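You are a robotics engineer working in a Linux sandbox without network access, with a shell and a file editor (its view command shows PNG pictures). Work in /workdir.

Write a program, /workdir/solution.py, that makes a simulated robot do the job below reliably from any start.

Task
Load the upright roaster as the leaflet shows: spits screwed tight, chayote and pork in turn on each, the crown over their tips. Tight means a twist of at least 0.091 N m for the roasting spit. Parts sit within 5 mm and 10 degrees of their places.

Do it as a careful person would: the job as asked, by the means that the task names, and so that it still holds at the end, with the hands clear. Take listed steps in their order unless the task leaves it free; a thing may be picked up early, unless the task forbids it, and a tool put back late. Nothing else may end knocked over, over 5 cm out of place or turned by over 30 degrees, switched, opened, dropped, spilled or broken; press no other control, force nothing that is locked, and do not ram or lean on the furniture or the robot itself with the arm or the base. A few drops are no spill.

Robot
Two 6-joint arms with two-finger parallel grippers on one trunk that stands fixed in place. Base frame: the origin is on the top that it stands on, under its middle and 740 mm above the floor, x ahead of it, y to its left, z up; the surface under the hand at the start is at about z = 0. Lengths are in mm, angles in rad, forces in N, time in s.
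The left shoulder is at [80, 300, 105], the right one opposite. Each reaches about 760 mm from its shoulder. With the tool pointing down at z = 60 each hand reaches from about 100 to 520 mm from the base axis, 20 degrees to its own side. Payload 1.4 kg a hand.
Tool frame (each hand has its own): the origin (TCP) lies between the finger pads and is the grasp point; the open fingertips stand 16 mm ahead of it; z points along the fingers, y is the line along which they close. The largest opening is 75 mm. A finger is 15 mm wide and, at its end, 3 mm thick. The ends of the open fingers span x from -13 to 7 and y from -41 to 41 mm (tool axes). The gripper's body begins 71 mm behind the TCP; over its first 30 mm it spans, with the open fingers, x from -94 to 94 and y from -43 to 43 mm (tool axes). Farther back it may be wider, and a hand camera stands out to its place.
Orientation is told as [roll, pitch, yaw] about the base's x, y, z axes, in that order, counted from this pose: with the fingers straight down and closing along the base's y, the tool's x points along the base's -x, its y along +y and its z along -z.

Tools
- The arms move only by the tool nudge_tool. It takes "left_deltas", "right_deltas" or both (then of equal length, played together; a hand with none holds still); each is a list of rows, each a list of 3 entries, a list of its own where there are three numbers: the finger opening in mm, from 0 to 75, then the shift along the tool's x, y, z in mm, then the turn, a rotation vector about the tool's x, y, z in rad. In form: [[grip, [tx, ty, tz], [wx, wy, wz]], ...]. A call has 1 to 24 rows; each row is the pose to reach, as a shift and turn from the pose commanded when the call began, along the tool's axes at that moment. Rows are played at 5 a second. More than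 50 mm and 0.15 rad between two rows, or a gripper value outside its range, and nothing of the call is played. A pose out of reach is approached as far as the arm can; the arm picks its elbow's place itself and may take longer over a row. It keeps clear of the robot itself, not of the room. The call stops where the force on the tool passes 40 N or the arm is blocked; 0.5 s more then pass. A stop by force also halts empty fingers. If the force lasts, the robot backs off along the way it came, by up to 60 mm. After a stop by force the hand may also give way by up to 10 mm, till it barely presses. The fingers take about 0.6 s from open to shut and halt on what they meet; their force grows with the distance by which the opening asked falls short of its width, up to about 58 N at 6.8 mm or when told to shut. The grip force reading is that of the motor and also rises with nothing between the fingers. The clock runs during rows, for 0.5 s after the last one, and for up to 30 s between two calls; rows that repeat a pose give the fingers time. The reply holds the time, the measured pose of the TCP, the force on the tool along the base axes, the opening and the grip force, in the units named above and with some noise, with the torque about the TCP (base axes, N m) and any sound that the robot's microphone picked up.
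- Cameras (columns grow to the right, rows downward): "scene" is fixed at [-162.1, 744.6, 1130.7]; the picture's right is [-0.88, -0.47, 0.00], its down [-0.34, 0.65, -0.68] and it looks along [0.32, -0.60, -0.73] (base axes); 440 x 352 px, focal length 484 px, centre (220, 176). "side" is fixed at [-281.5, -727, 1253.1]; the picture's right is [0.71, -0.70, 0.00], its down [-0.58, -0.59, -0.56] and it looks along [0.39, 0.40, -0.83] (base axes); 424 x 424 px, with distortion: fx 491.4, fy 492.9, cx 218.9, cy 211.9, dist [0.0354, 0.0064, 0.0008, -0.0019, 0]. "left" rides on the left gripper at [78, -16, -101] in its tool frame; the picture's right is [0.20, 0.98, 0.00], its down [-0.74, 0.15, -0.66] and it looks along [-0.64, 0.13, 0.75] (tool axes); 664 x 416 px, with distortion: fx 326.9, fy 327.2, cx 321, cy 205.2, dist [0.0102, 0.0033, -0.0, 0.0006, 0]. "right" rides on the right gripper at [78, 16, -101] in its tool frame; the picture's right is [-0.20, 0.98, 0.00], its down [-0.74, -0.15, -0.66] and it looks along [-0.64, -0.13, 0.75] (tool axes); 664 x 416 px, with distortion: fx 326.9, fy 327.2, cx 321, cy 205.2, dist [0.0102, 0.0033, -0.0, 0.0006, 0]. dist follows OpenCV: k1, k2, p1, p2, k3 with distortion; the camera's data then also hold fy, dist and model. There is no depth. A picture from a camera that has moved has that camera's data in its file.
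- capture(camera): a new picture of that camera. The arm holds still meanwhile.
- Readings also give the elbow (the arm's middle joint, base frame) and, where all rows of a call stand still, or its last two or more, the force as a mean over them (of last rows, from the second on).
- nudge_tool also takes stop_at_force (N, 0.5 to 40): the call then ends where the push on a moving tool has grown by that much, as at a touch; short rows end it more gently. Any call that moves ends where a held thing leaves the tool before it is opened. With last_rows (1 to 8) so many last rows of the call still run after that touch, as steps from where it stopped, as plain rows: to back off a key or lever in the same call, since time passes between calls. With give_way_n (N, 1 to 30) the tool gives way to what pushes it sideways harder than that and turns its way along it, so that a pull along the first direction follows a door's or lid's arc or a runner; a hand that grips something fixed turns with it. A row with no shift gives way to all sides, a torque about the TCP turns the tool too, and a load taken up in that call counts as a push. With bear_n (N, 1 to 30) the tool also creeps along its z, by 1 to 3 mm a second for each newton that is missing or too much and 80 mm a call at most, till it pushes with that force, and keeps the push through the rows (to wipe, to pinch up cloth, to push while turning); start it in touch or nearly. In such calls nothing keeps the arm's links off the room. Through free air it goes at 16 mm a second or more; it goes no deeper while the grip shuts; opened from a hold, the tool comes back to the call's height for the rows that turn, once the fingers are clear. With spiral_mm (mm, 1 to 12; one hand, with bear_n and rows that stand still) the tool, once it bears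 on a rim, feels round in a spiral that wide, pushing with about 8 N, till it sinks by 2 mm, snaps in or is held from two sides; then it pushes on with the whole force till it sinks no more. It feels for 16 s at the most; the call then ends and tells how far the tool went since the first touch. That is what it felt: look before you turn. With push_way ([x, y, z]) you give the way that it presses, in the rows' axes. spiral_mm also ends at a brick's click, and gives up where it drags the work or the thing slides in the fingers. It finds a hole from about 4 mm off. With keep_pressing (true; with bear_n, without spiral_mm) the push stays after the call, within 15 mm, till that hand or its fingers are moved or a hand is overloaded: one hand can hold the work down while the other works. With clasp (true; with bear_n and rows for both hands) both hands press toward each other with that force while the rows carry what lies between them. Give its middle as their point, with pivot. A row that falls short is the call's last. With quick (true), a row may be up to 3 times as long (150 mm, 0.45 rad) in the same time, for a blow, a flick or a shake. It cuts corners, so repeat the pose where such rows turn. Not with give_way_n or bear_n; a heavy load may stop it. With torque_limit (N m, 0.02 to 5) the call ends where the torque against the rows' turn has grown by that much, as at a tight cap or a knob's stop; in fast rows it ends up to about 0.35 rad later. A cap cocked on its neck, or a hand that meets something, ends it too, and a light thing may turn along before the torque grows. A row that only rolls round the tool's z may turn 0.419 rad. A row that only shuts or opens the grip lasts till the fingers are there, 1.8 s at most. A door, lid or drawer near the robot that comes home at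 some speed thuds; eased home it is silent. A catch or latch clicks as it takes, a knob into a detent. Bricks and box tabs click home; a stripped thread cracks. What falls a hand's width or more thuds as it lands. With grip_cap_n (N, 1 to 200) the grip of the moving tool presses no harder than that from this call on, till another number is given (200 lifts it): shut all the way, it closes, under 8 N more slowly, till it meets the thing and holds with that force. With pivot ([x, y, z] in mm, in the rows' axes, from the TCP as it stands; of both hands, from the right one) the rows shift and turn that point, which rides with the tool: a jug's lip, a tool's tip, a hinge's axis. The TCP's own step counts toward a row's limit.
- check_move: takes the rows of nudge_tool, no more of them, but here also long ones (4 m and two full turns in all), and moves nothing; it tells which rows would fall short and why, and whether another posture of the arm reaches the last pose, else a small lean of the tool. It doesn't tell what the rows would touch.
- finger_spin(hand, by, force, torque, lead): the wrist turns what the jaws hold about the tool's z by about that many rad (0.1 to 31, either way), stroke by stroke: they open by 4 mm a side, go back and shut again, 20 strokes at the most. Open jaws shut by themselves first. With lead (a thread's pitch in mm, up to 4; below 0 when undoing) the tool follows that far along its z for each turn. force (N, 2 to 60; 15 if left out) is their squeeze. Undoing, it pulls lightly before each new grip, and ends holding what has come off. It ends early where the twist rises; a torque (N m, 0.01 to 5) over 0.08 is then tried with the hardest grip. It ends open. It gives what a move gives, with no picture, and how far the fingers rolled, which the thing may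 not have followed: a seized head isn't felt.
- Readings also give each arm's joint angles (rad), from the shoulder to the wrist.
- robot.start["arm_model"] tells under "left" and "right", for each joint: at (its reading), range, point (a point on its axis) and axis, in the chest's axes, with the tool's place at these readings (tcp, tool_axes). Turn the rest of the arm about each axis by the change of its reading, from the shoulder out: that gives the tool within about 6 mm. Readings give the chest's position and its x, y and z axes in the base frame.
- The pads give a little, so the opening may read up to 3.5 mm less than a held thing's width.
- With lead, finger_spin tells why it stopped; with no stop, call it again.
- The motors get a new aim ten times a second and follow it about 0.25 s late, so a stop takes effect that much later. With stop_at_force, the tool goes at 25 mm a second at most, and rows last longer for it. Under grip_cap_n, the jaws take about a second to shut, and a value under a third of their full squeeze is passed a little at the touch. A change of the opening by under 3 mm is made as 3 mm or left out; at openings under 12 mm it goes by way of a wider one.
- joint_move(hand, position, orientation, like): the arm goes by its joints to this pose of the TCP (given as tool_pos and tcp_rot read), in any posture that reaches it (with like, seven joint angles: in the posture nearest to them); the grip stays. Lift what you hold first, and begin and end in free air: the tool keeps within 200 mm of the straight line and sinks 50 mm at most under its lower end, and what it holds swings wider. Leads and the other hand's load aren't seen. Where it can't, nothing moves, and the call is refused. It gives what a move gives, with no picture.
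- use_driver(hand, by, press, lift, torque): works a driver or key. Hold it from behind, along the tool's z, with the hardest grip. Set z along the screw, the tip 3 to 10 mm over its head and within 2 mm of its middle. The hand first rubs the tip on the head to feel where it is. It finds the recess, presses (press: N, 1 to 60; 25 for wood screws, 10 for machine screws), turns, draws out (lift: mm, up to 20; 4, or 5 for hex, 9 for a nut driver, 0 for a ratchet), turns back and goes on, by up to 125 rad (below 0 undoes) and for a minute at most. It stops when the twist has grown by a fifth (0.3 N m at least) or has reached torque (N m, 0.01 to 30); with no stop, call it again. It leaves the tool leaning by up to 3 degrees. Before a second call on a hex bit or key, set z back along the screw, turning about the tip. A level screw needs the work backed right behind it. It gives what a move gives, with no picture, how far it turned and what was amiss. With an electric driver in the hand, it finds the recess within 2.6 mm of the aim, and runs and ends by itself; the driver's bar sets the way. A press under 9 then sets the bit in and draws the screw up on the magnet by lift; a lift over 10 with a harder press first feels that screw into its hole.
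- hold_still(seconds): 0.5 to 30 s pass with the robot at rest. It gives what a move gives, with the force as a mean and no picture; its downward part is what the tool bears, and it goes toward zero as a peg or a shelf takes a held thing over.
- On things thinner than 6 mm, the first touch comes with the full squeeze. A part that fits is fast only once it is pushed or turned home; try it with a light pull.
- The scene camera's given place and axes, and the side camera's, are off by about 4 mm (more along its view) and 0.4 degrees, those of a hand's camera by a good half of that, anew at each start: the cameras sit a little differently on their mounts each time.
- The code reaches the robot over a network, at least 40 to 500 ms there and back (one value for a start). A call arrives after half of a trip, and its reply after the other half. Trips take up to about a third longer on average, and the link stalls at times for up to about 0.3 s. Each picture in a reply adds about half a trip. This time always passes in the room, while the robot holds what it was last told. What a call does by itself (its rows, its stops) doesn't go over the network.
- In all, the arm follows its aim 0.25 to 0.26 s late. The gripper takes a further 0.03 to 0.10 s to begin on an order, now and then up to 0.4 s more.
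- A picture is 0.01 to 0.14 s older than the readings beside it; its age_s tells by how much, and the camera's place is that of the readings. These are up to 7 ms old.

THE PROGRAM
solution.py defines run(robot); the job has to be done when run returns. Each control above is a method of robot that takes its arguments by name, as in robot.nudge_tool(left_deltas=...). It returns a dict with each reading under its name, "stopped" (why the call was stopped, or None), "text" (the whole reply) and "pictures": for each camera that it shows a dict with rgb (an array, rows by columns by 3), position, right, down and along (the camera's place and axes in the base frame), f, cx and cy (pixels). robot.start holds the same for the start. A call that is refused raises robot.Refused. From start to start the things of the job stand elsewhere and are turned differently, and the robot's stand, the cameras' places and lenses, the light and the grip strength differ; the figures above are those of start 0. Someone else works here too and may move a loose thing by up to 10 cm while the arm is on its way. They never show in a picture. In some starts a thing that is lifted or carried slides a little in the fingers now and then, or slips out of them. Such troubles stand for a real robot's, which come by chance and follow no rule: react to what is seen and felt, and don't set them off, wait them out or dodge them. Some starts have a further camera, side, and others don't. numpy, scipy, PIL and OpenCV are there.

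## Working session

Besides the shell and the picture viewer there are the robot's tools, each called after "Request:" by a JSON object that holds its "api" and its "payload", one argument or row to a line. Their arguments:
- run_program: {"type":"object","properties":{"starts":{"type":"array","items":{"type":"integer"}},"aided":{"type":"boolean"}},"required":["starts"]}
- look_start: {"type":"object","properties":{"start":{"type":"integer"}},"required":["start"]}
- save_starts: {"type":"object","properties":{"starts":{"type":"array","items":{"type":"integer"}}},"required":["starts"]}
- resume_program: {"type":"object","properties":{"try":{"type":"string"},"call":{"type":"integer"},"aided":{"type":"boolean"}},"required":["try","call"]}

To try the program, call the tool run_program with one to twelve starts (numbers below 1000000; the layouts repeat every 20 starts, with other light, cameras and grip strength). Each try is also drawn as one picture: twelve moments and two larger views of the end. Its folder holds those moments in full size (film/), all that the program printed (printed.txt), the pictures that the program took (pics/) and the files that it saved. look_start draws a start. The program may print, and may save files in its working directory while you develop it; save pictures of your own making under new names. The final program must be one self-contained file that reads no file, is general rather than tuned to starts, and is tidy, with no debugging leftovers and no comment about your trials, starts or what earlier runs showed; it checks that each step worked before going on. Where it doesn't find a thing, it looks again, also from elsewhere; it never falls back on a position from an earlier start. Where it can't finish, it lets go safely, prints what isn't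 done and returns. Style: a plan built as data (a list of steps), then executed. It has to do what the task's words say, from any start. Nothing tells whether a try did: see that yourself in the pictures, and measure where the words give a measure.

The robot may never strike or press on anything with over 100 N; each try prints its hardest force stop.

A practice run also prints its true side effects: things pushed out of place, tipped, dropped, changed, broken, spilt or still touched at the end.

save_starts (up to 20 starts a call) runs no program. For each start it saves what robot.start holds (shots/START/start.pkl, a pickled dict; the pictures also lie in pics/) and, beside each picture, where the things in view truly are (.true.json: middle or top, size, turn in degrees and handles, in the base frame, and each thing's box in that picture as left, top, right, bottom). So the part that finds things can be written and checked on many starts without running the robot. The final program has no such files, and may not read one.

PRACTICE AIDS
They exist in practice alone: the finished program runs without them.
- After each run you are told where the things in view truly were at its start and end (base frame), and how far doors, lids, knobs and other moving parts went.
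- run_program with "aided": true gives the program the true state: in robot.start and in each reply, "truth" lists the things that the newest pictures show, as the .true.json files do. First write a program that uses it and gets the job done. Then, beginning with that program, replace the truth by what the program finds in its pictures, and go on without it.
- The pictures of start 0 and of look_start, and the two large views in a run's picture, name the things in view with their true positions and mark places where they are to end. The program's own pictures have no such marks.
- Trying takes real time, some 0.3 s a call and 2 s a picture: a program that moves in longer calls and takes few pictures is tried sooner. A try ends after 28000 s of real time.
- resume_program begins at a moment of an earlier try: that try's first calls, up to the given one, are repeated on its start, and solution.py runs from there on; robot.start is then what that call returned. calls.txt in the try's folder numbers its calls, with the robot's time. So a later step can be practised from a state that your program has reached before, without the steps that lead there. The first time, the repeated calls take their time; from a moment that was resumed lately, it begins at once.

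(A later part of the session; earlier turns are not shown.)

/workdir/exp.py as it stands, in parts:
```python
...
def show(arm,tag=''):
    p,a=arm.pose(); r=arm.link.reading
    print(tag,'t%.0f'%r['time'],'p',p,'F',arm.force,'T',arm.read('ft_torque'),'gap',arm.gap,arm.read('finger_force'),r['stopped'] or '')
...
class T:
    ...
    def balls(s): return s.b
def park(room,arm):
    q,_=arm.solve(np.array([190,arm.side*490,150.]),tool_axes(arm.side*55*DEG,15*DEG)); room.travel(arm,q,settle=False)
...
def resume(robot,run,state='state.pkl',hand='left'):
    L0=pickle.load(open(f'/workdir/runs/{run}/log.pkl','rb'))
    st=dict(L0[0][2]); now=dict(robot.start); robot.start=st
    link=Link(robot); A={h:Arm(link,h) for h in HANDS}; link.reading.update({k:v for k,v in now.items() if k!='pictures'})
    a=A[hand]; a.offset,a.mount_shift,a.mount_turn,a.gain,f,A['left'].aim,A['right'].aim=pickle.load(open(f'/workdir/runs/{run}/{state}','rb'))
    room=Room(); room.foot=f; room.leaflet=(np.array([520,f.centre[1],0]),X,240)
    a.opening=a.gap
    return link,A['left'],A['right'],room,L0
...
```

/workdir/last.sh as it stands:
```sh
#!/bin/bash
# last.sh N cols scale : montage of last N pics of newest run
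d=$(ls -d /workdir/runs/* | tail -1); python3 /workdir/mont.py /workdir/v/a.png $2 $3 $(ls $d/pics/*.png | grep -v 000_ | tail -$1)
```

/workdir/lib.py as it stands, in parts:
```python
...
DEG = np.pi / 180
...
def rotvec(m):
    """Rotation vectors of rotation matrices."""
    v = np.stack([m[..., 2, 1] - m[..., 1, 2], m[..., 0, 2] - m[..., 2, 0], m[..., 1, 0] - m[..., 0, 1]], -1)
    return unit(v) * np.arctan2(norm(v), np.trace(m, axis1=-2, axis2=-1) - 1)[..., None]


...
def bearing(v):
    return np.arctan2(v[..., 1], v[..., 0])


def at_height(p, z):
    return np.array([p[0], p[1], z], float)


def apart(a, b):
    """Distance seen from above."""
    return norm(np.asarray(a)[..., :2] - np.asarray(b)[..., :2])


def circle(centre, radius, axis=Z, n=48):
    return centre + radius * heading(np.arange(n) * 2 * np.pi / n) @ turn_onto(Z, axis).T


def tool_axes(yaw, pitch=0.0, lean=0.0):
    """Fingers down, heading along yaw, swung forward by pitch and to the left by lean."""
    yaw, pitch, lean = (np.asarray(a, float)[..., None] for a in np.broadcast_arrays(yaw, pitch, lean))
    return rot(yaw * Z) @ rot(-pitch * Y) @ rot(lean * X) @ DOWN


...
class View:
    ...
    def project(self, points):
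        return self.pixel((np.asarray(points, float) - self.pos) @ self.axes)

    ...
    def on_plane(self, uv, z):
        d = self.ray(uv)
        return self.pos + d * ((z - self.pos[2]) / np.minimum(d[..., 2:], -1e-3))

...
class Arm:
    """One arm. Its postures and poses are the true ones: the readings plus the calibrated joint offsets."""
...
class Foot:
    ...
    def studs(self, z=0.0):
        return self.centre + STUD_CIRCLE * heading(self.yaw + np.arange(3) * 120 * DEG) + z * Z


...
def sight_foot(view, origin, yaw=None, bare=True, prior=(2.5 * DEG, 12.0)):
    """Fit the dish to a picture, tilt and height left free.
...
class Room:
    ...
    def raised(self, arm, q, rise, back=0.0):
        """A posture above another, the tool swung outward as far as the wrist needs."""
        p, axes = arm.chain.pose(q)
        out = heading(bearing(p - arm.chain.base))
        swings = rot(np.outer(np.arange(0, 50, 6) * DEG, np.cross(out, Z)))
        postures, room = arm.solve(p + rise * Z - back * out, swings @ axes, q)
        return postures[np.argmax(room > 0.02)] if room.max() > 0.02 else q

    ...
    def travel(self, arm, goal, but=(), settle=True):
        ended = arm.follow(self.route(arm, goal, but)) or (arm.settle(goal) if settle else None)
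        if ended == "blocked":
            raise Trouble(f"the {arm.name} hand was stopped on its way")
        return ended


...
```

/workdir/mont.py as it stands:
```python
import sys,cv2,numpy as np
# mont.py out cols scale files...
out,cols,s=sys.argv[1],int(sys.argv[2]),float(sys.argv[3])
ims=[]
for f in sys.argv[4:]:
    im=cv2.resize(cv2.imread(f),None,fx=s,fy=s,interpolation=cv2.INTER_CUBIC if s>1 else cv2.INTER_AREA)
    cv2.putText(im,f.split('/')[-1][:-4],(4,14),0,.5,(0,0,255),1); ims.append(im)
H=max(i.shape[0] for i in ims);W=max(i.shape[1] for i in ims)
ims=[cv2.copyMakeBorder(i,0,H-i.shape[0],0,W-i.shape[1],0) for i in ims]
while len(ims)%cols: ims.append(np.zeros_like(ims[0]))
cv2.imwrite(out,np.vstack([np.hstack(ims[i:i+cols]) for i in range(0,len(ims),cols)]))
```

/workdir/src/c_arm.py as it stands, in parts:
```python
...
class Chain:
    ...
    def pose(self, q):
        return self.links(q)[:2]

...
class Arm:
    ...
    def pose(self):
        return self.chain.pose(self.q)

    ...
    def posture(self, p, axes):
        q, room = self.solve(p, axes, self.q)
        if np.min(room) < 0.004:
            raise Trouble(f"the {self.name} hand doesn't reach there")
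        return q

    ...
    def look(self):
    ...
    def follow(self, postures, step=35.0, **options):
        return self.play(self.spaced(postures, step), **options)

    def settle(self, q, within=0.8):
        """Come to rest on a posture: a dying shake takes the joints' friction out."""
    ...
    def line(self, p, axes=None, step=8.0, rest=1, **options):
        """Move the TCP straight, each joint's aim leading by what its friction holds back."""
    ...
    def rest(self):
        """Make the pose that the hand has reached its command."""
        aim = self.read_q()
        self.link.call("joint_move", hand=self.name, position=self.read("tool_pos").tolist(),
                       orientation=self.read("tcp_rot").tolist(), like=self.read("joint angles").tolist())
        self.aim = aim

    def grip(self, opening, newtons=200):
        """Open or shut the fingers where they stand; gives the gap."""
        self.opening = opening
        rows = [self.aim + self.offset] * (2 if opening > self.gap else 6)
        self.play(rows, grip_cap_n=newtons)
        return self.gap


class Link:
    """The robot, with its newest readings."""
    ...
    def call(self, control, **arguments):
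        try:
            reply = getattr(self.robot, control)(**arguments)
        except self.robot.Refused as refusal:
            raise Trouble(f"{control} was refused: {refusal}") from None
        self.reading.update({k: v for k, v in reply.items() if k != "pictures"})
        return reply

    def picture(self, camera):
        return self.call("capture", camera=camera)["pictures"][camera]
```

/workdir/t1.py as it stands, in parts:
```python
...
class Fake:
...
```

View /workdir/v/a.png

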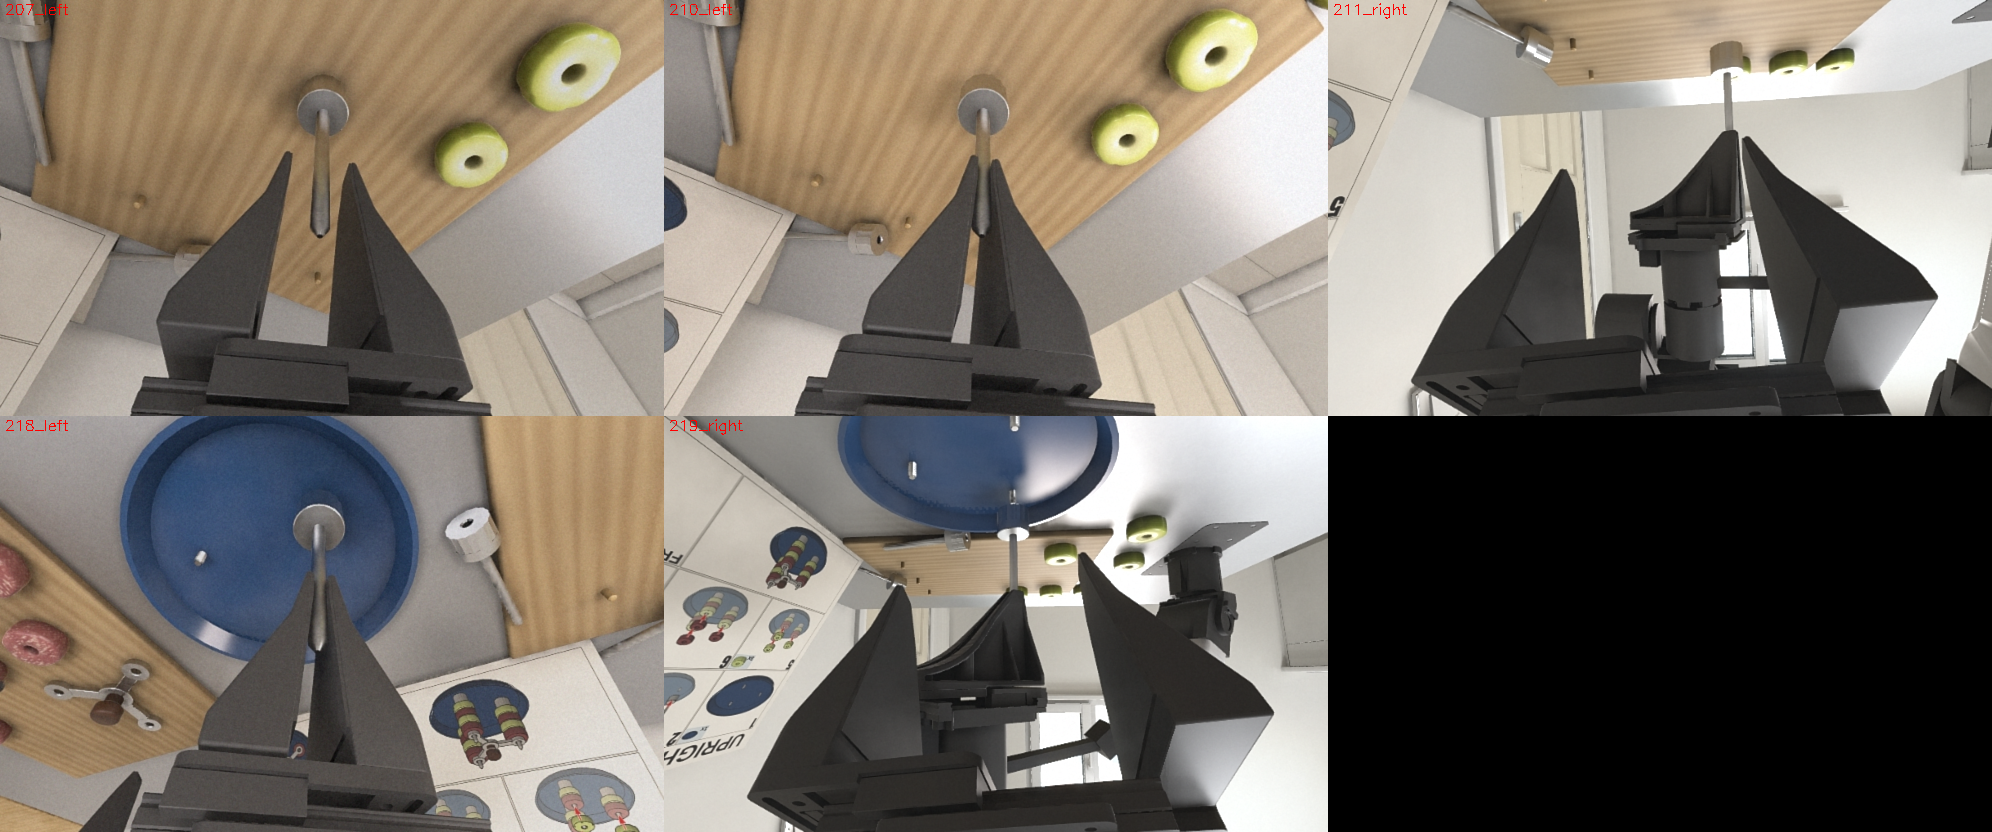

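```bash
cd /workdir && cat > solution.py <<'E'
import sys; sys.path.insert(0,'/workdir')
from exp import *
def spit(link): 
    link.picture('right'); print([(t['centre'],t['yaw'],t['tilt']) for t in link.reading['truth'] if ('spit' in t['name'] and t['tilt']<40) or 'foot' in t['name']])
@guarded
def run(robot):
    link,L,R,room,L0=resume(robot,'014_start4')
    L.opening=0
    v=L.look(); p,ax=L.pose(); nut=v.on_plane([318.5,109.5],p[2]-87.5+22); print('nut-tcp',(nut-p)@ax)
    st=room.foot.studs(); s=st[np.argmin(apart(st,L.chain.base))]
    p=p+at_height(s-nut,0); p[2]=87.5+21; L.settle(L.posture(p,ax)); show(L,'over')
    print(L.line(p-20*Z,step=1.0,stop_at_force=5)); show(L,'touch'); print('base z',L.pose()[0][2]-87.5); spit(link)
    for k in range(4):
        r=link.call('finger_spin',hand='left',by=6.3,force=15,torque=0.15,lead=2.0); show(L,'spin'); print({k:v for k,v in r.items() if k not in L0[0][2] and k!='truth'},[l for l in r['text'].split('\n') if ':' not in l[:22]]); spit(link)
    L.look()
E

```

```text
(no output)
```

Request:
{"api": "resume_program", "payload": {
  "try": "014_start4",
  "call": 179,
  "aided": true
}}

```text
start 4: the program ran to its end; ended at 342 s after 14 calls; force stops 0; side effects: none; picture: runs/015_start4/film.png
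truly, at the start (base frame, mm): roaster foot middle [344.0, 55.0, 11.0], turned -90.0 degrees; chayote round middle [244.0, 430.0, 19.0], turned -90.0 degrees; pork round middle [262.0, -122.0, 19.0], turned -23.0 degrees; chayote round middle [307.0, 433.0, 19.0], turned 28.0 degrees; pork round middle [324.0, -160.0, 19.0], turned -90.0 degrees; chayote round middle [167.0, 191.0, 9.0], turned -58.0 degrees; pork round middle [189.0, -156.0, 15.0], turned -58.0 degrees; chayote round middle [148.0, 299.0, 9.0], turned -25.0 degrees; pork round middle [324.0, -240.0, 19.0], turned -90.0 degrees; chayote round middle [176.0, 460.0, 9.0], turned -155.0 degrees; pork round middle [184.0, -256.0, 14.0], turned -8.0 degrees; chayote round middle [256.0, 235.0, 19.0], turned -130.0 degrees; pork round middle [390.0, -333.0, 19.0], turned -123.0 degrees; roaster crown middle [422.0, -167.0, 25.0], turned -96.0 degrees; roasting spit middle [533.0, 296.0, 17.0], turned -1.0 degrees; roasting spit middle [400.0, 367.0, 20.0], turned 2.0 degrees
truly, at the end (base frame, mm): roaster foot middle [344.0, 55.0, 11.0], turned -90.0 degrees; chayote round middle [244.0, 430.0, 19.0], turned -90.0 degrees; pork round middle [262.0, -122.0, 19.0], turned -23.0 degrees; chayote round middle [307.0, 433.0, 19.0], turned 28.0 degrees; pork round middle [324.0, -160.0, 19.0], turned -90.0 degrees; chayote round middle [167.0, 191.0, 9.0], turned -58.0 degrees; pork round middle [189.0, -156.0, 15.0], turned -58.0 degrees; chayote round middle [148.0, 299.0, 9.0], turned -25.0 degrees; pork round middle [324.0, -240.0, 19.0], turned -90.0 degrees; chayote round middle [176.0, 460.0, 9.0], turned -155.0 degrees; pork round middle [184.0, -256.0, 14.0], turned -8.0 degrees; chayote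 round middle [256.0, 235.0, 19.0], turned -130.0 degrees; pork round middle [390.0, -333.0, 19.0], turned -123.0 degrees; roaster crown middle [422.0, -167.0, 25.0], turned -96.0 degrees; roasting spit middle [533.0, 296.0, 17.0], turned -1.0 degrees; roasting spit middle [378.0, 63.0, 23.0], turned -126.0 degrees
nut-tcp [ 4.22 -0.4  65.52]
over t320 p [323.34  96.12 109.11] F [-1.4 -0.3  4.5] T [0.   0.01 0.  ] gap 6.0 52.1 
touch
touch t321 p [323.34  96.32 109.31] F [-2.3  2.4 -1. ] T [-0.01  0.   -0.02] gap 6.0 52.2 stopped in row 3 (left hand): the force on the tool changed by as much as was asked; the commanded pose now lies on the row's line, as far along as the tool got
base z 21.812101784078436
[([344.0, 55.0, 11.0], -90.0, 0), ([323.0, 97.0, 76.0], 155.0, 0)]
spin t334 p [324.   100.66 104.51] F [-0.4 -1.3  0.7] T [-0.02  0.03  0.02] gap 0.0 30.5 the grip shut on nothing
{'left_mean force': [0.22, -0.2, -0.1], 'right_mean force': [0.28, 0.12, -0.1], 'fingers rolled': 0.0, 'strokes': 0} []
[([344.0, 55.0, 11.0], -90.0, 0)]
spin t336 p [324.1  100.66 104.61] F [ 0.3 -0.2  0.3] T [0.05 0.02 0.01] gap 0.0 29.8 the jaws are shut, and hold nothing
{'left_mean force': [0.37, -0.32, -0.02], 'right_mean force': [-0.15, 0.16, 0.18], 'fingers rolled': 0.0, 'strokes': 0} []
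[([344.0, 55.0, 11.0], -90.0, 0)]
spin t339 p [324.1  100.66 104.61] F [-0.2  0.1  0.5] T [0.04 0.03 0.02] gap 0.0 29.9 the jaws are shut, and hold nothing
{'left_mean force': [0.23, -0.39, -0.07], 'right_mean force': [-0.16, 0.05, 0.26], 'fingers rolled': 0.0, 'strokes': 0} []
[([344.0, 55.0, 11.0], -90.0, 0)]
spin t341 p [324.1  100.66 104.61] F [ 0.  -0.5  0.2] T [0.01 0.03 0.02] gap 0.0 30.0 the jaws are shut, and hold nothing
{'left_mean force': [0.36, -0.11, 0.18], 'right_mean force': [0.1, 0.05, 0.25], 'fingers rolled': 0.0, 'strokes': 0} []
[([344.0, 55.0, 11.0], -90.0, 0)]
```

```bash
cd /workdir && ./last.sh 6 3 0.7; cat $(ls -d runs/* | tail -1)/printed.txt | cut -c1-600 | head -3
```

```text
nut-tcp [ 4.22 -0.4  65.52]
over t320 p [323.34  96.12 109.11] F [-1.4 -0.3  4.5] T [0.   0.01 0.  ] gap 6.0 52.1 
touch
```

View /workdir/v/a.png

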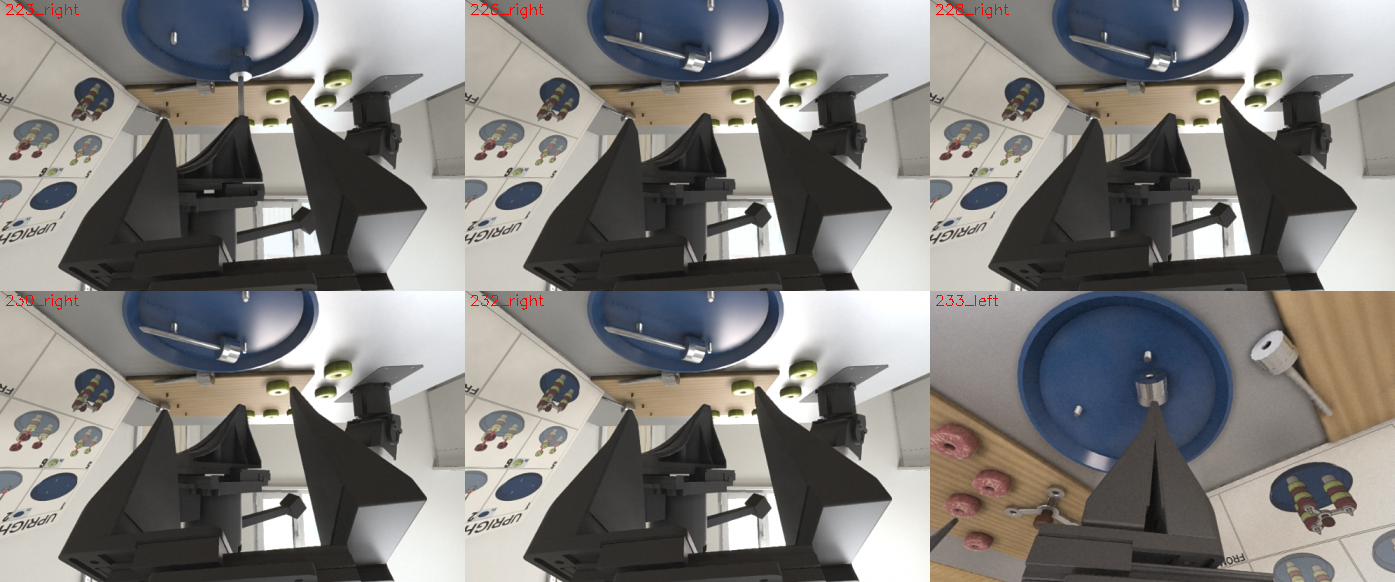

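```bash
cd /workdir
cat > t7.py <<'E'
from t1 import *
L0=pickle.load(open('runs/014_start4/log.pkl','rb')); rb=Fake(L0[0][2]); link=Link(rb); A=Arm(link,'left')
A.offset,A.mount_shift,A.mount_turn,A.gain,f,_,_=pickle.load(open('runs/014_start4/state.pkl','rb'))
V=[]
for n,k,o in L0[1:]:
    if n=='capture' and k['camera']=='left': rb.o=o; V.append(A.look())
    elif 'left_tool_pos' in o: link.reading.update(o)
v=V[-1]; s=sight_foot(v,f.centre,f.yaw); print(s['origin'],f.centre,rotvec(s['axes'])/DEG,s['studs'],s['rim'],s['spread'])
p,ax=v.tool; print(p,v.pos)
ims=[]
for v in V[1:]:
    p,ax=v.tool
    im=cv2.resize(np.clip(v.rgb,0,255)[...,::-1].astype(np.uint8)[60:260,250:390],None,fx=4,fy=4,interpolation=cv2.INTER_CUBIC)
    for z,r in ((65.5,14),(87.5,14),(65.5,3),(-18,3),(-24.5,1),(16,3)):
        for u in v.project(circle(p+ax@[0,0,z],r,ax[:,2],16)): cv2.circle(im,tuple(np.int32((u-[250,60]+.5)*4)),1,(0,0,255),-1)
    for u in v.project(p+np.array([[6.3,sd*(v.gap/2+1.7),16] for sd in(-1,1)])@ax.T): cv2.circle(im,tuple(np.int32((u-[250,60]+.5)*4)),3,(0,255,0),-1)
    ims.append(im)
cv2.imwrite('v/a.png',np.hstack(ims))
E
python3 t7.py
```

```text
[342.87  53.24   0.98] [345.7   53.58   0.  ] [-0.33  0.02  0.53] 1 78 0.058627549625809995
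[318.92  99.06 117.01] [247.79 135.17 216.48]
```

View /workdir/v/a.png

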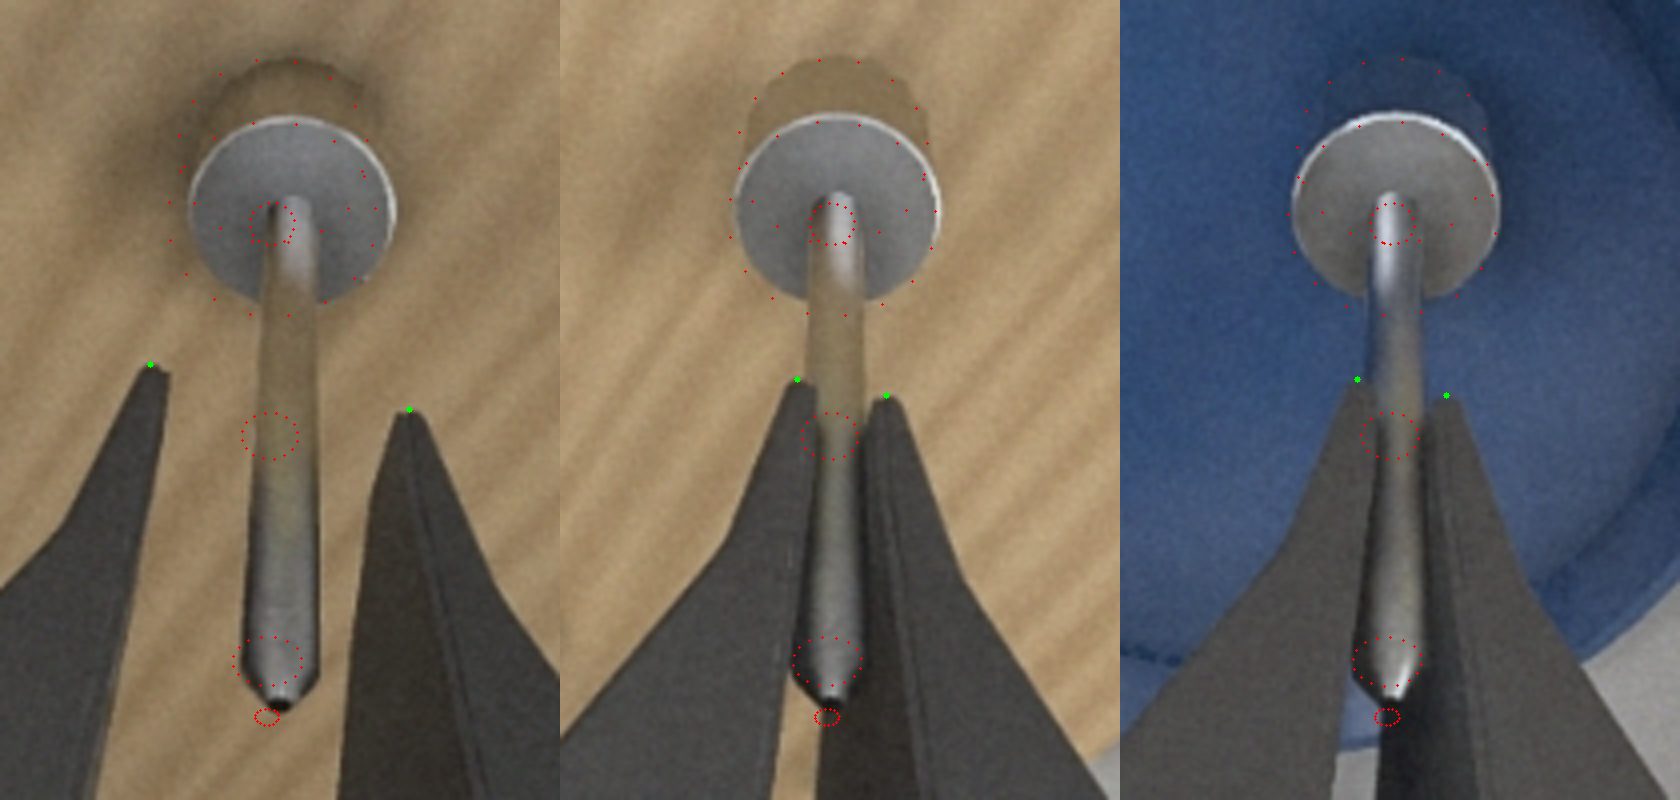

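```bash
cd /workdir && cat > solution.py <<'E'
import sys; sys.path.insert(0,'/workdir')
from exp import *
def spit(link): 
    link.picture('right'); o=[(t['centre'],t['yaw'],t['tilt']) for t in link.reading['truth'] if ('spit' in t['name'] and t['tilt']<40) or 'foot' in t['name']]; print(o); return o
@guarded
def run(robot):
    link,L,R,room,L0=resume(robot,'014_start4')
    L.opening=0
    p,ax=L.pose(); o=spit(link)
    p=p+at_height(np.array([318,100.,0])-o[1][0],0); p[2]=87.5+25; L.settle(L.posture(p,ax)); show(L,'over'); spit(link)
    print(L.line(p-20*Z,step=1.0,stop_at_force=5)); show(L,'touch'); print('base z',L.pose()[0][2]-87.5); spit(link)
    r=link.call('nudge_tool',left_deltas=[[0,[0,0,0],[0,0,0]]]*3,bear_n=6,spiral_mm=4); show(L,'spiral'); print({k:v for k,v in r.items() if k not in L0[0][2] and k!='truth'}); spit(link)
    for k in range(4):
        r=link.call('finger_spin',hand='left',by=6.3,force=15,torque=0.15,lead=2.0); show(L,'spin'); print({k:v for k,v in r.items() if k not in L0[0][2] and k!='truth' and 'mean' not in k}); spit(link)
    L.look()
E

```

```text
(no output)
```

Request:
{"api": "resume_program", "payload": {
  "try": "014_start4",
  "call": 179,
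  "aided": true
}}

```text
start 4: the program ran to its end; ended at 556 s after 16 calls; force stops 0; side effects: none; picture: runs/016_start4/film.png
truly, at the start (base frame, mm): roaster foot middle [344.0, 55.0, 11.0], turned -90.0 degrees; chayote round middle [244.0, 430.0, 19.0], turned -90.0 degrees; pork round middle [262.0, -122.0, 19.0], turned -23.0 degrees; chayote round middle [307.0, 433.0, 19.0], turned 28.0 degrees; pork round middle [324.0, -160.0, 19.0], turned -90.0 degrees; chayote round middle [167.0, 191.0, 9.0], turned -58.0 degrees; pork round middle [189.0, -156.0, 15.0], turned -58.0 degrees; chayote round middle [148.0, 299.0, 9.0], turned -25.0 degrees; pork round middle [324.0, -240.0, 19.0], turned -90.0 degrees; chayote round middle [176.0, 460.0, 9.0], turned -155.0 degrees; pork round middle [184.0, -256.0, 14.0], turned -8.0 degrees; chayote round middle [256.0, 235.0, 19.0], turned -130.0 degrees; pork round middle [390.0, -333.0, 19.0], turned -123.0 degrees; roaster crown middle [422.0, -167.0, 25.0], turned -96.0 degrees; roasting spit middle [533.0, 296.0, 17.0], turned -1.0 degrees; roasting spit middle [400.0, 367.0, 20.0], turned 2.0 degrees
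truly, at the end (base frame, mm): roaster foot middle [344.0, 55.0, 11.0], turned -90.0 degrees; chayote round middle [244.0, 430.0, 19.0], turned -90.0 degrees; pork round middle [262.0, -122.0, 19.0], turned -23.0 degrees; chayote round middle [307.0, 433.0, 19.0], turned 28.0 degrees; pork round middle [324.0, -160.0, 19.0], turned -90.0 degrees; chayote round middle [167.0, 191.0, 9.0], turned -58.0 degrees; pork round middle [189.0, -156.0, 15.0], turned -58.0 degrees; chayote round middle [148.0, 299.0, 9.0], turned -25.0 degrees; pork round middle [324.0, -240.0, 19.0], turned -90.0 degrees; chayote round middle [176.0, 460.0, 9.0], turned -155.0 degrees; pork round middle [184.0, -256.0, 14.0], turned -8.0 degrees; chayote round middle [256.0, 235.0, 19.0], turned -130.0 degrees; pork round middle [390.0, -333.0, 19.0], turned -123.0 degrees; roaster crown middle [422.0, -167.0, 25.0], turned -96.0 degrees; roasting spit middle [533.0, 296.0, 17.0], turned -1.0 degrees; roasting spit middle [318.0, 100.0, 65.0], turned -56.0 degrees
[([344.0, 55.0, 11.0], -90.0, 0), ([319.0, 101.0, 83.0], 155.0, 1)]
over t318 p [318.94  97.63 112.71] F [-2.8  2.1 -1.9] T [-0.03 -0.03  0.  ] gap 6.0 52.5 
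[([344.0, 55.0, 11.0], -90.0, 0), ([319.0, 99.0, 79.0], 155.0, 0)]
touch
touch t321 p [318.12  98.45 100.8 ] F [ 0.2 -1.5  1. ] T [-0.1   0.01  0.02] gap 6.0 52.1 stopped in row 12 (left hand): the force on the tool changed by as much as was asked; the commanded pose now lies on the row's line, as far along as the tool got
base z 13.30300945052771
[([344.0, 55.0, 11.0], -90.0, 0), ([318.0, 100.0, 67.0], 155.0, 0)]
spiral t338 p [317.4   96.76  99.49] F [-0.1  5.1  1.9] T [-0.37  0.3   0.07] gap 6.0 52.2 
{'left_mean force': [0.46, 0.01, 6.41], 'right_mean force': [0.0, 0.13, 0.0], "left joints allow a turn about the tool's z of": [0.0, -2.094], 'the left tool went since the first touch': [-0.2, -0.1, -0.8]}
[([344.0, 55.0, 11.0], -90.0, 0), ([318.0, 100.0, 67.0], 158.0, 0)]
spin t362 p [317.78 100.29  95.9 ] F [-1.5  1.2 -0.1] T [-0.06  0.04  0.05] gap 6.5 10.5 the arm has no room for the strokes
{'fingers rolled': 0.052, 'strokes': 3}
[([344.0, 55.0, 11.0], -90.0, 0), ([319.0, 100.0, 67.0], 154.0, 1)]
spin t421 p [321.94  96.98  99.05] F [ 0.9 -0.7  0.2] T [0.   0.   0.01] gap 14.0 0.0 
{'fingers rolled': 6.301, 'strokes': 7}
[([344.0, 55.0, 11.0], -90.0, 0), ([318.0, 100.0, 66.0], -142.0, 0)]
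spin t482 p [320.07  98.93 101.11] F [-1.1 -0.1 -0.1] T [ 0.05 -0.02  0.01] gap 12.5 0.0 
{'fingers rolled': 6.301, 'strokes': 8}
[([344.0, 55.0, 11.0], -90.0, 0), ([318.0, 100.0, 65.0], -121.0, 0)]
spin t555 p [320.54  96.93 103.71] F [-2.5  1.1 -1.6] T [ 0.02 -0.05  0.01] gap 33.0 0.0 
{'fingers rolled': 5.428, 'strokes': 7}
[([344.0, 55.0, 11.0], -90.0, 0), ([318.0, 100.0, 65.0], -56.0, 0)]
```

```bash
cd /workdir && ./last.sh 6 3 0.7
```

```text
(no output)
```

View /workdir/v/a.png

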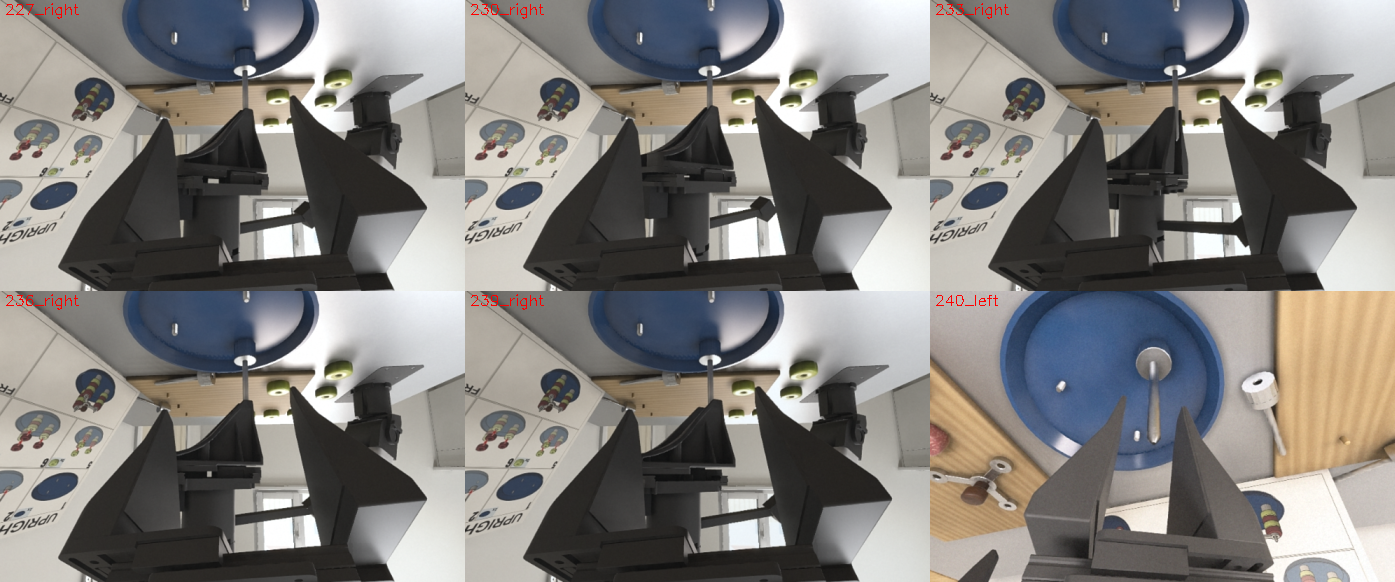

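```bash
cd /workdir && python3 - <<'E'
import pickle
L=pickle.load(open('runs/016_start4/log.pkl','rb'))
for n,k,o in L:
    if n=='finger_spin': print([l for l in o['text'].split('\n') if not l.startswith(('right','chest'))][-5:], o['left_joint angles'], o['left_tcp_rot'])
E
tail -4 runs/016_start4/calls.txt
cat > solution.py <<'E'
import sys; sys.path.insert(0,'/workdir')
from exp import *
def spit(link): 
    link.picture('left'); o=[(t['centre'],t['yaw'],t['tilt']) for t in link.reading['truth'] if ('spit' in t['name'] and t['tilt']<40) or 'foot' in t['name']]; print(o); return o
@guarded
def run(robot):
    link,L,R,room,L0=resume(robot,'014_start4')
    R.rest(); L.rest(); R.follow([R.q+[-.8,0,0,0,0,0]]); park(room,R)
    for k,tq in enumerate((0.15,0.15,0.3,0.6,1.5)):
        t=time.time(); r=link.call('finger_spin',hand='left',by=6.3,force=15,torque=tq,lead=1.0); show(L,'spin'); print(time.time()-t,{k:v for k,v in r.items() if k not in L0[0][2] and k!='truth' and 'mean' not in k}); spit(link)
E

```

```text
['left_joint angles: [0.674, 0.401, 0.0, 1.457, 1.309, 1.562, -0.166]', 'left_elbow: [156.0, 223.1, 348.1]', 'fingers rolled: 0.052', 'strokes: 3', 'stopped: the arm has no room for the strokes'] [0.674, 0.401, 0.0, 1.457, 1.309, 1.562, -0.166] [-0.012, 0.024, -0.838]
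['left_finger_force: 0.0', 'left_joint angles: [0.532, 0.316, 0.0, 1.562, 1.267, 1.548, 0.99]', 'left_elbow: [147.9, 248.0, 356.1]', 'fingers rolled: 6.301', 'strokes: 7'] [0.532, 0.316, 0.0, 1.562, 1.267, 1.548, 0.99] [-0.009, 0.021, 0.456]
['left_finger_force: 0.0', 'left_joint angles: [0.625, 0.394, 0.0, 1.445, 1.311, 1.56, 0.182]', 'left_elbow: [158.0, 229.0, 349.1]', 'fingers rolled: 6.301', 'strokes: 8'] [0.625, 0.394, 0.0, 1.445, 1.311, 1.56, 0.182] [-0.009, 0.011, -0.443]
['left_finger_force: 0.0', 'left_joint angles: [0.642, 0.407, 0.0, 1.417, 1.33, 1.564, 0.094]', 'left_elbow: [160.0, 225.0, 347.1]', 'fingers rolled: 5.428', 'strokes: 7'] [0.642, 0.407, 0.0, 1.417, 1.33, 1.564, 0.094] [-0.005, 0.014, -0.548]
192 481.9 s capture
193 555.4 s finger_spin
194 555.5 s capture
195 555.7 s capture
```

Request:
{"api": "resume_program", "payload": {
  "try": "016_start4",
  "call": 193,
  "aided": true
}}

```text
start 4: the program ran to its end; ended at 818 s after 14 calls; force stops 0; side effects: none; picture: runs/017_start4/film.png
truly, at the start (base frame, mm): roaster foot middle [344.0, 55.0, 11.0], turned -90.0 degrees; chayote round middle [244.0, 430.0, 19.0], turned -90.0 degrees; pork round middle [262.0, -122.0, 19.0], turned -23.0 degrees; chayote round middle [307.0, 433.0, 19.0], turned 28.0 degrees; pork round middle [324.0, -160.0, 19.0], turned -90.0 degrees; chayote round middle [167.0, 191.0, 9.0], turned -58.0 degrees; pork round middle [189.0, -156.0, 15.0], turned -58.0 degrees; chayote round middle [148.0, 299.0, 9.0], turned -25.0 degrees; pork round middle [324.0, -240.0, 19.0], turned -90.0 degrees; chayote round middle [176.0, 460.0, 9.0], turned -155.0 degrees; pork round middle [184.0, -256.0, 14.0], turned -8.0 degrees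; chayote round middle [256.0, 235.0, 19.0], turned -130.0 degrees; pork round middle [390.0, -333.0, 19.0], turned -123.0 degrees; roaster crown middle [422.0, -167.0, 25.0], turned -96.0 degrees; roasting spit middle [533.0, 296.0, 17.0], turned -1.0 degrees; roasting spit middle [400.0, 367.0, 20.0], turned 2.0 degrees
truly, at the end (base frame, mm): roaster foot middle [344.0, 56.0, 11.0], turned -90.0 degrees; chayote round middle [244.0, 430.0, 19.0], turned -90.0 degrees; pork round middle [262.0, -122.0, 19.0], turned -23.0 degrees; chayote round middle [307.0, 433.0, 19.0], turned 28.0 degrees; pork round middle [324.0, -160.0, 19.0], turned -90.0 degrees; chayote round middle [167.0, 191.0, 9.0], turned -58.0 degrees; pork round middle [189.0, -156.0, 15.0], turned -58.0 degrees; chayote round middle [148.0, 299.0, 9.0], turned -25.0 degrees; pork round middle [324.0, -240.0, 19.0], turned -90.0 degrees; chayote round middle [176.0, 460.0, 9.0], turned -155.0 degrees; pork round middle [184.0, -256.0, 14.0], turned -8.0 degrees; chayote round middle [256.0, 235.0, 19.0], turned -130.0 degrees; pork round middle [390.0, -333.0, 19.0], turned -123.0 degrees; roaster crown middle [422.0, -167.0, 25.0], turned -96.0 degrees; roasting spit middle [533.0, 296.0, 17.0], turned -1.0 degrees; roasting spit middle [319.0, 101.0, 64.0], turned 150.0 degrees
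spin t651 p [320.05  99.7  102.39] F [ 2.  -1.9  1. ] T [0.05 0.02 0.04] gap 33.0 0.1 
56.96550679206848 {'fingers rolled': 6.231, 'strokes': 10}
[([344.0, 55.0, 11.0], -90.0, 0), ([318.0, 100.0, 64.0], 150.0, 0)]
spin t722 p [319.91  99.31 106.37] F [-0.6  2.  -1.1] T [ 0.    0.01 -0.03] gap 13.0 0.1 the twist at the wrist rose to the torque asked for
47.76185417175293 {'fingers rolled': 4.904, 'strokes': 7}
[([344.0, 55.0, 11.0], -90.0, 0), ([319.0, 101.0, 64.0], 150.0, 0)]
spin t764 p [319.55  97.6  107.32] F [-0.8  1.7 -1.5] T [ 0.02  0.01 -0.06] gap 13.0 0.1 it turns too hard, or the strokes slip, at about 0.17 N m
30.27101755142212 {'fingers rolled': 3.787, 'strokes': 5}
[([344.0, 56.0, 11.0], -90.0, 0), ([319.0, 101.0, 64.0], 150.0, 0)]
spin t790 p [321.86  97.58 107.72] F [ 1.6 -1.9  0.5] T [0.04 0.04 0.01] gap 13.3 0.0 
19.685163736343384 {'fingers rolled': 6.301, 'strokes': 3}
[([344.0, 56.0, 11.0], -90.0, 0), ([318.0, 101.0, 64.0], 150.0, 0)]
spin t818 p [322.38  98.06 108.52] F [ 0.9 -1.3  1.4] T [0.06 0.01 0.05] gap 13.3 0.2 
19.390203952789307 {'fingers rolled': 6.301, 'strokes': 3}
[([344.0, 56.0, 11.0], -90.0, 0), ([319.0, 101.0, 64.0], 150.0, 0)]
```

```bash
cd /workdir
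cat > solution.py <<'E'
import sys; sys.path.insert(0,'/workdir')
from exp import *
def tr(link,name,near):
    t=min([t for t in link.reading['truth'] if name in t['name']],key=lambda t:apart(t['centre'],near)); return t['centre'],t['tilt']
@guarded
def run(robot):
    link,L,R,room,L0=resume(robot,'014_start4')
    R.rest(); L.rest(); R.follow([R.q+[-.8,0,0,0,0,0]]); park(room,R)
    s=np.array([318.3,99.5,0]); room.things=[T(balls(s+np.outer(np.arange(20,121,6),Z),4))]
    L.line(L.pose()[0]+45*Z); 
    for c,cap,pitch,rel in (([256,235,19],3,0,80),([307,433,19],5,20,85),([244,430,19],200,10,110)):
        c=np.array(c,float); L.grip(60)
        ax=tool_axes(bearing(c-L.chain.base),pitch*DEG); off=ax@[0,0,10]
        room.travel(L,L.posture(c-off+45*Z,ax)); L.look()
        L.line(c-off); L.settle(L.posture(c-off,ax)); L.look(); L.grip(0,cap); show(L,'grip'); L.line(c-off+30*Z); show(L,'lift'); L.look(); print(tr(link,'chay',c))
        ax=tool_axes(bearing(s-L.chain.base),pitch*DEG); off=ax@[0,0,10]
        q=L.posture(at_height(s,140)-off,ax); L.follow([room.raised(L,L.q,110),q]); L.settle(q); L.look(); t=tr(link,'chay',s); print(t,tr(link,'spit',s)); show(L,'over')
        p=L.pose()[0]+at_height(np.array(tr(link,'spit',s)[0])-t[0],0); L.settle(L.posture(p,ax))
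        print(L.line(p-(140-rel)*Z,step=3,stop_at_force=6)); show(L,'down'); L.look(); L.grip(52); show(L,'open'); print(link.reading['text'].split('\n')[-1]); L.look(); print(tr(link,'chay',s))
        L.line(at_height(L.pose()[0],150))
    L.look()
E

```

```text
(no output)
```

Request:
{"api": "resume_program", "payload": {
  "try": "016_start4",
  "call": 193,
  "aided": true
}}

```text
start 4: the program ran to its end; ended at 706 s after 83 calls; force stops 0; side effects: roaster chayote broken; picture: runs/018_start4/film.png
truly, at the start (base frame, mm): roaster foot middle [344.0, 55.0, 11.0], turned -90.0 degrees; chayote round middle [244.0, 430.0, 19.0], turned -90.0 degrees; pork round middle [262.0, -122.0, 19.0], turned -23.0 degrees; chayote round middle [307.0, 433.0, 19.0], turned 28.0 degrees; pork round middle [324.0, -160.0, 19.0], turned -90.0 degrees; chayote round middle [167.0, 191.0, 9.0], turned -58.0 degrees; pork round middle [189.0, -156.0, 15.0], turned -58.0 degrees; chayote round middle [148.0, 299.0, 9.0], turned -25.0 degrees; pork round middle [324.0, -240.0, 19.0], turned -90.0 degrees; chayote round middle [176.0, 460.0, 9.0], turned -155.0 degrees; pork round middle [184.0, -256.0, 14.0], turned -8.0 degrees; chayote round middle [256.0, 235.0, 19.0], turned -130.0 degrees; pork round middle [390.0, -333.0, 19.0], turned -123.0 degrees; roaster crown middle [422.0, -167.0, 25.0], turned -96.0 degrees; roasting spit middle [533.0, 296.0, 17.0], turned -1.0 degrees; roasting spit middle [400.0, 367.0, 20.0], turned 2.0 degrees
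truly, at the end (base frame, mm): roaster foot middle [344.0, 55.0, 11.0], turned -90.0 degrees; chayote round middle [291.0, 95.0, 17.0], turned 156.0 degrees; pork round middle [262.0, -122.0, 19.0], turned -23.0 degrees; chayote round middle [319.0, 101.0, 56.0], turned -42.0 degrees; pork round middle [324.0, -160.0, 19.0], turned -90.0 degrees; chayote round middle [167.0, 191.0, 9.0], turned -58.0 degrees; pork round middle [189.0, -156.0, 15.0], turned -58.0 degrees; chayote round middle [148.0, 299.0, 9.0], turned -25.0 degrees; pork round middle [324.0, -240.0, 19.0], turned -90.0 degrees; chayote round middle [176.0, 460.0, 9.0], turned -155.0 degrees; pork round middle [184.0, -256.0, 14.0], turned -8.0 degrees; chayote round middle [319.0, 101.0, 39.0], turned -147.0 degrees; pork round middle [390.0, -333.0, 19.0], turned -123.0 degrees; roaster crown middle [422.0, -167.0, 25.0], turned -96.0 degrees; roasting spit middle [533.0, 296.0, 17.0], turned -1.0 degrees; roasting spit middle [318.0, 100.0, 65.0], turned -56.0 degrees
grip t589 p [257.5  235.42  28.28] F [0.  0.2 1.1] T [ 0.01  0.   -0.04] gap 38.5 3.4 
lift t590 p [255.99 233.69  59.83] F [-1.2  0.9 -1.8] T [ 0.   -0.03 -0.04] gap 38.5 2.9 
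([255.0, 235.0, 50.0], 0)
([315.0, 101.0, 137.0], 1) ([318.0, 100.0, 65.0], 0)
over t600 p [316.94  99.97 148.91] F [ 2.6 -1.6  1.4] T [0.01 0.01 0.02] gap 38.5 2.8 
None
down t612 p [320.19  99.57  88.31] F [-0.7 -1.1  1. ] T [0.04 0.03 0.05] gap 38.5 2.9 
open t613 p [319.89  99.27  87.91] F [-0.2 -0.5  1. ] T [0.04 0.01 0.03] gap 52.5 0.1 
chest axes: [[1.0, 0.0, 0.0], [0.0, 1.0, 0.0], [0.0, 0.0, 1.0]]
([319.0, 101.0, 39.0], 0)
grip t640 p [302.81 432.46  28.68] F [ 0.9  0.1 -0.5] T [0.   0.01 0.03] gap 37.2 6.8 
lift t642 p [306.3  433.29  57.55] F [-0.2  0.8 -1.9] T [-0.01 -0.03 -0.06] gap 37.2 6.6 
([310.0, 436.0, 48.0], 1)
([319.0, 99.0, 139.0], 0) ([318.0, 100.0, 65.0], 0)
over t652 p [316.08 100.42 150.06] F [-1.6  2.  -0.6] T [ 0.01 -0.04 -0.03] gap 37.2 6.9 
None
down t659 p [314.16 103.02  95.45] F [-0.2 -0.3  0.5] T [0.07 0.05 0.05] gap 37.2 6.8 
open t661 p [314.36 102.72  94.85] F [-0.7 -0.8  0.2] T [0.03 0.01 0.02] gap 52.3 0.1 
chest axes: [[1.0, 0.0, 0.0], [0.0, 1.0, 0.0], [0.0, 0.0, 1.0]]
([319.0, 101.0, 56.0], 0)
grip t687 p [242.35 430.6   30.15] F [ 0.1 -0.3  0.1] T [-0.02  0.03  0.02] gap 22.4 40.8 
lift t688 p [243.21 427.84  57.52] F [-0.3  0.9 -1.3] T [ 0.05 -0.02 -0.02] gap 20.5 42.9 
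([244.0, 428.0, 46.0], 2)
([319.0, 101.0, 56.0], 0) ([318.0, 100.0, 65.0], 0)
over t695 p [316.41 100.09 150.18] F [-2.4  1.2 -2.1] T [-0.03 -0.04  0.  ] gap 20.5 42.6 
touch
down t703 p [314.89  99.31 140.98] F [-2.2  1.  -2.6] T [-0.02 -0.01  0.  ] gap 20.5 42.9 stopped in row 6 (left hand): the force on the tool changed by as much as was asked; the commanded pose now lies on the row's line, as far along as the tool got
open t705 p [314.99  99.21 141.38] F [-2.3  2.1 -2.2] T [-0.06 -0.05  0.03] gap 51.5 0.1 
chest axes: [[1.0, 0.0, 0.0], [0.0, 1.0, 0.0], [0.0, 0.0, 1.0]]
([319.0, 101.0, 56.0], 0)
```

```bash
cd /workdir && ./last.sh 13 4 0.7
```

```text
(no output)
```

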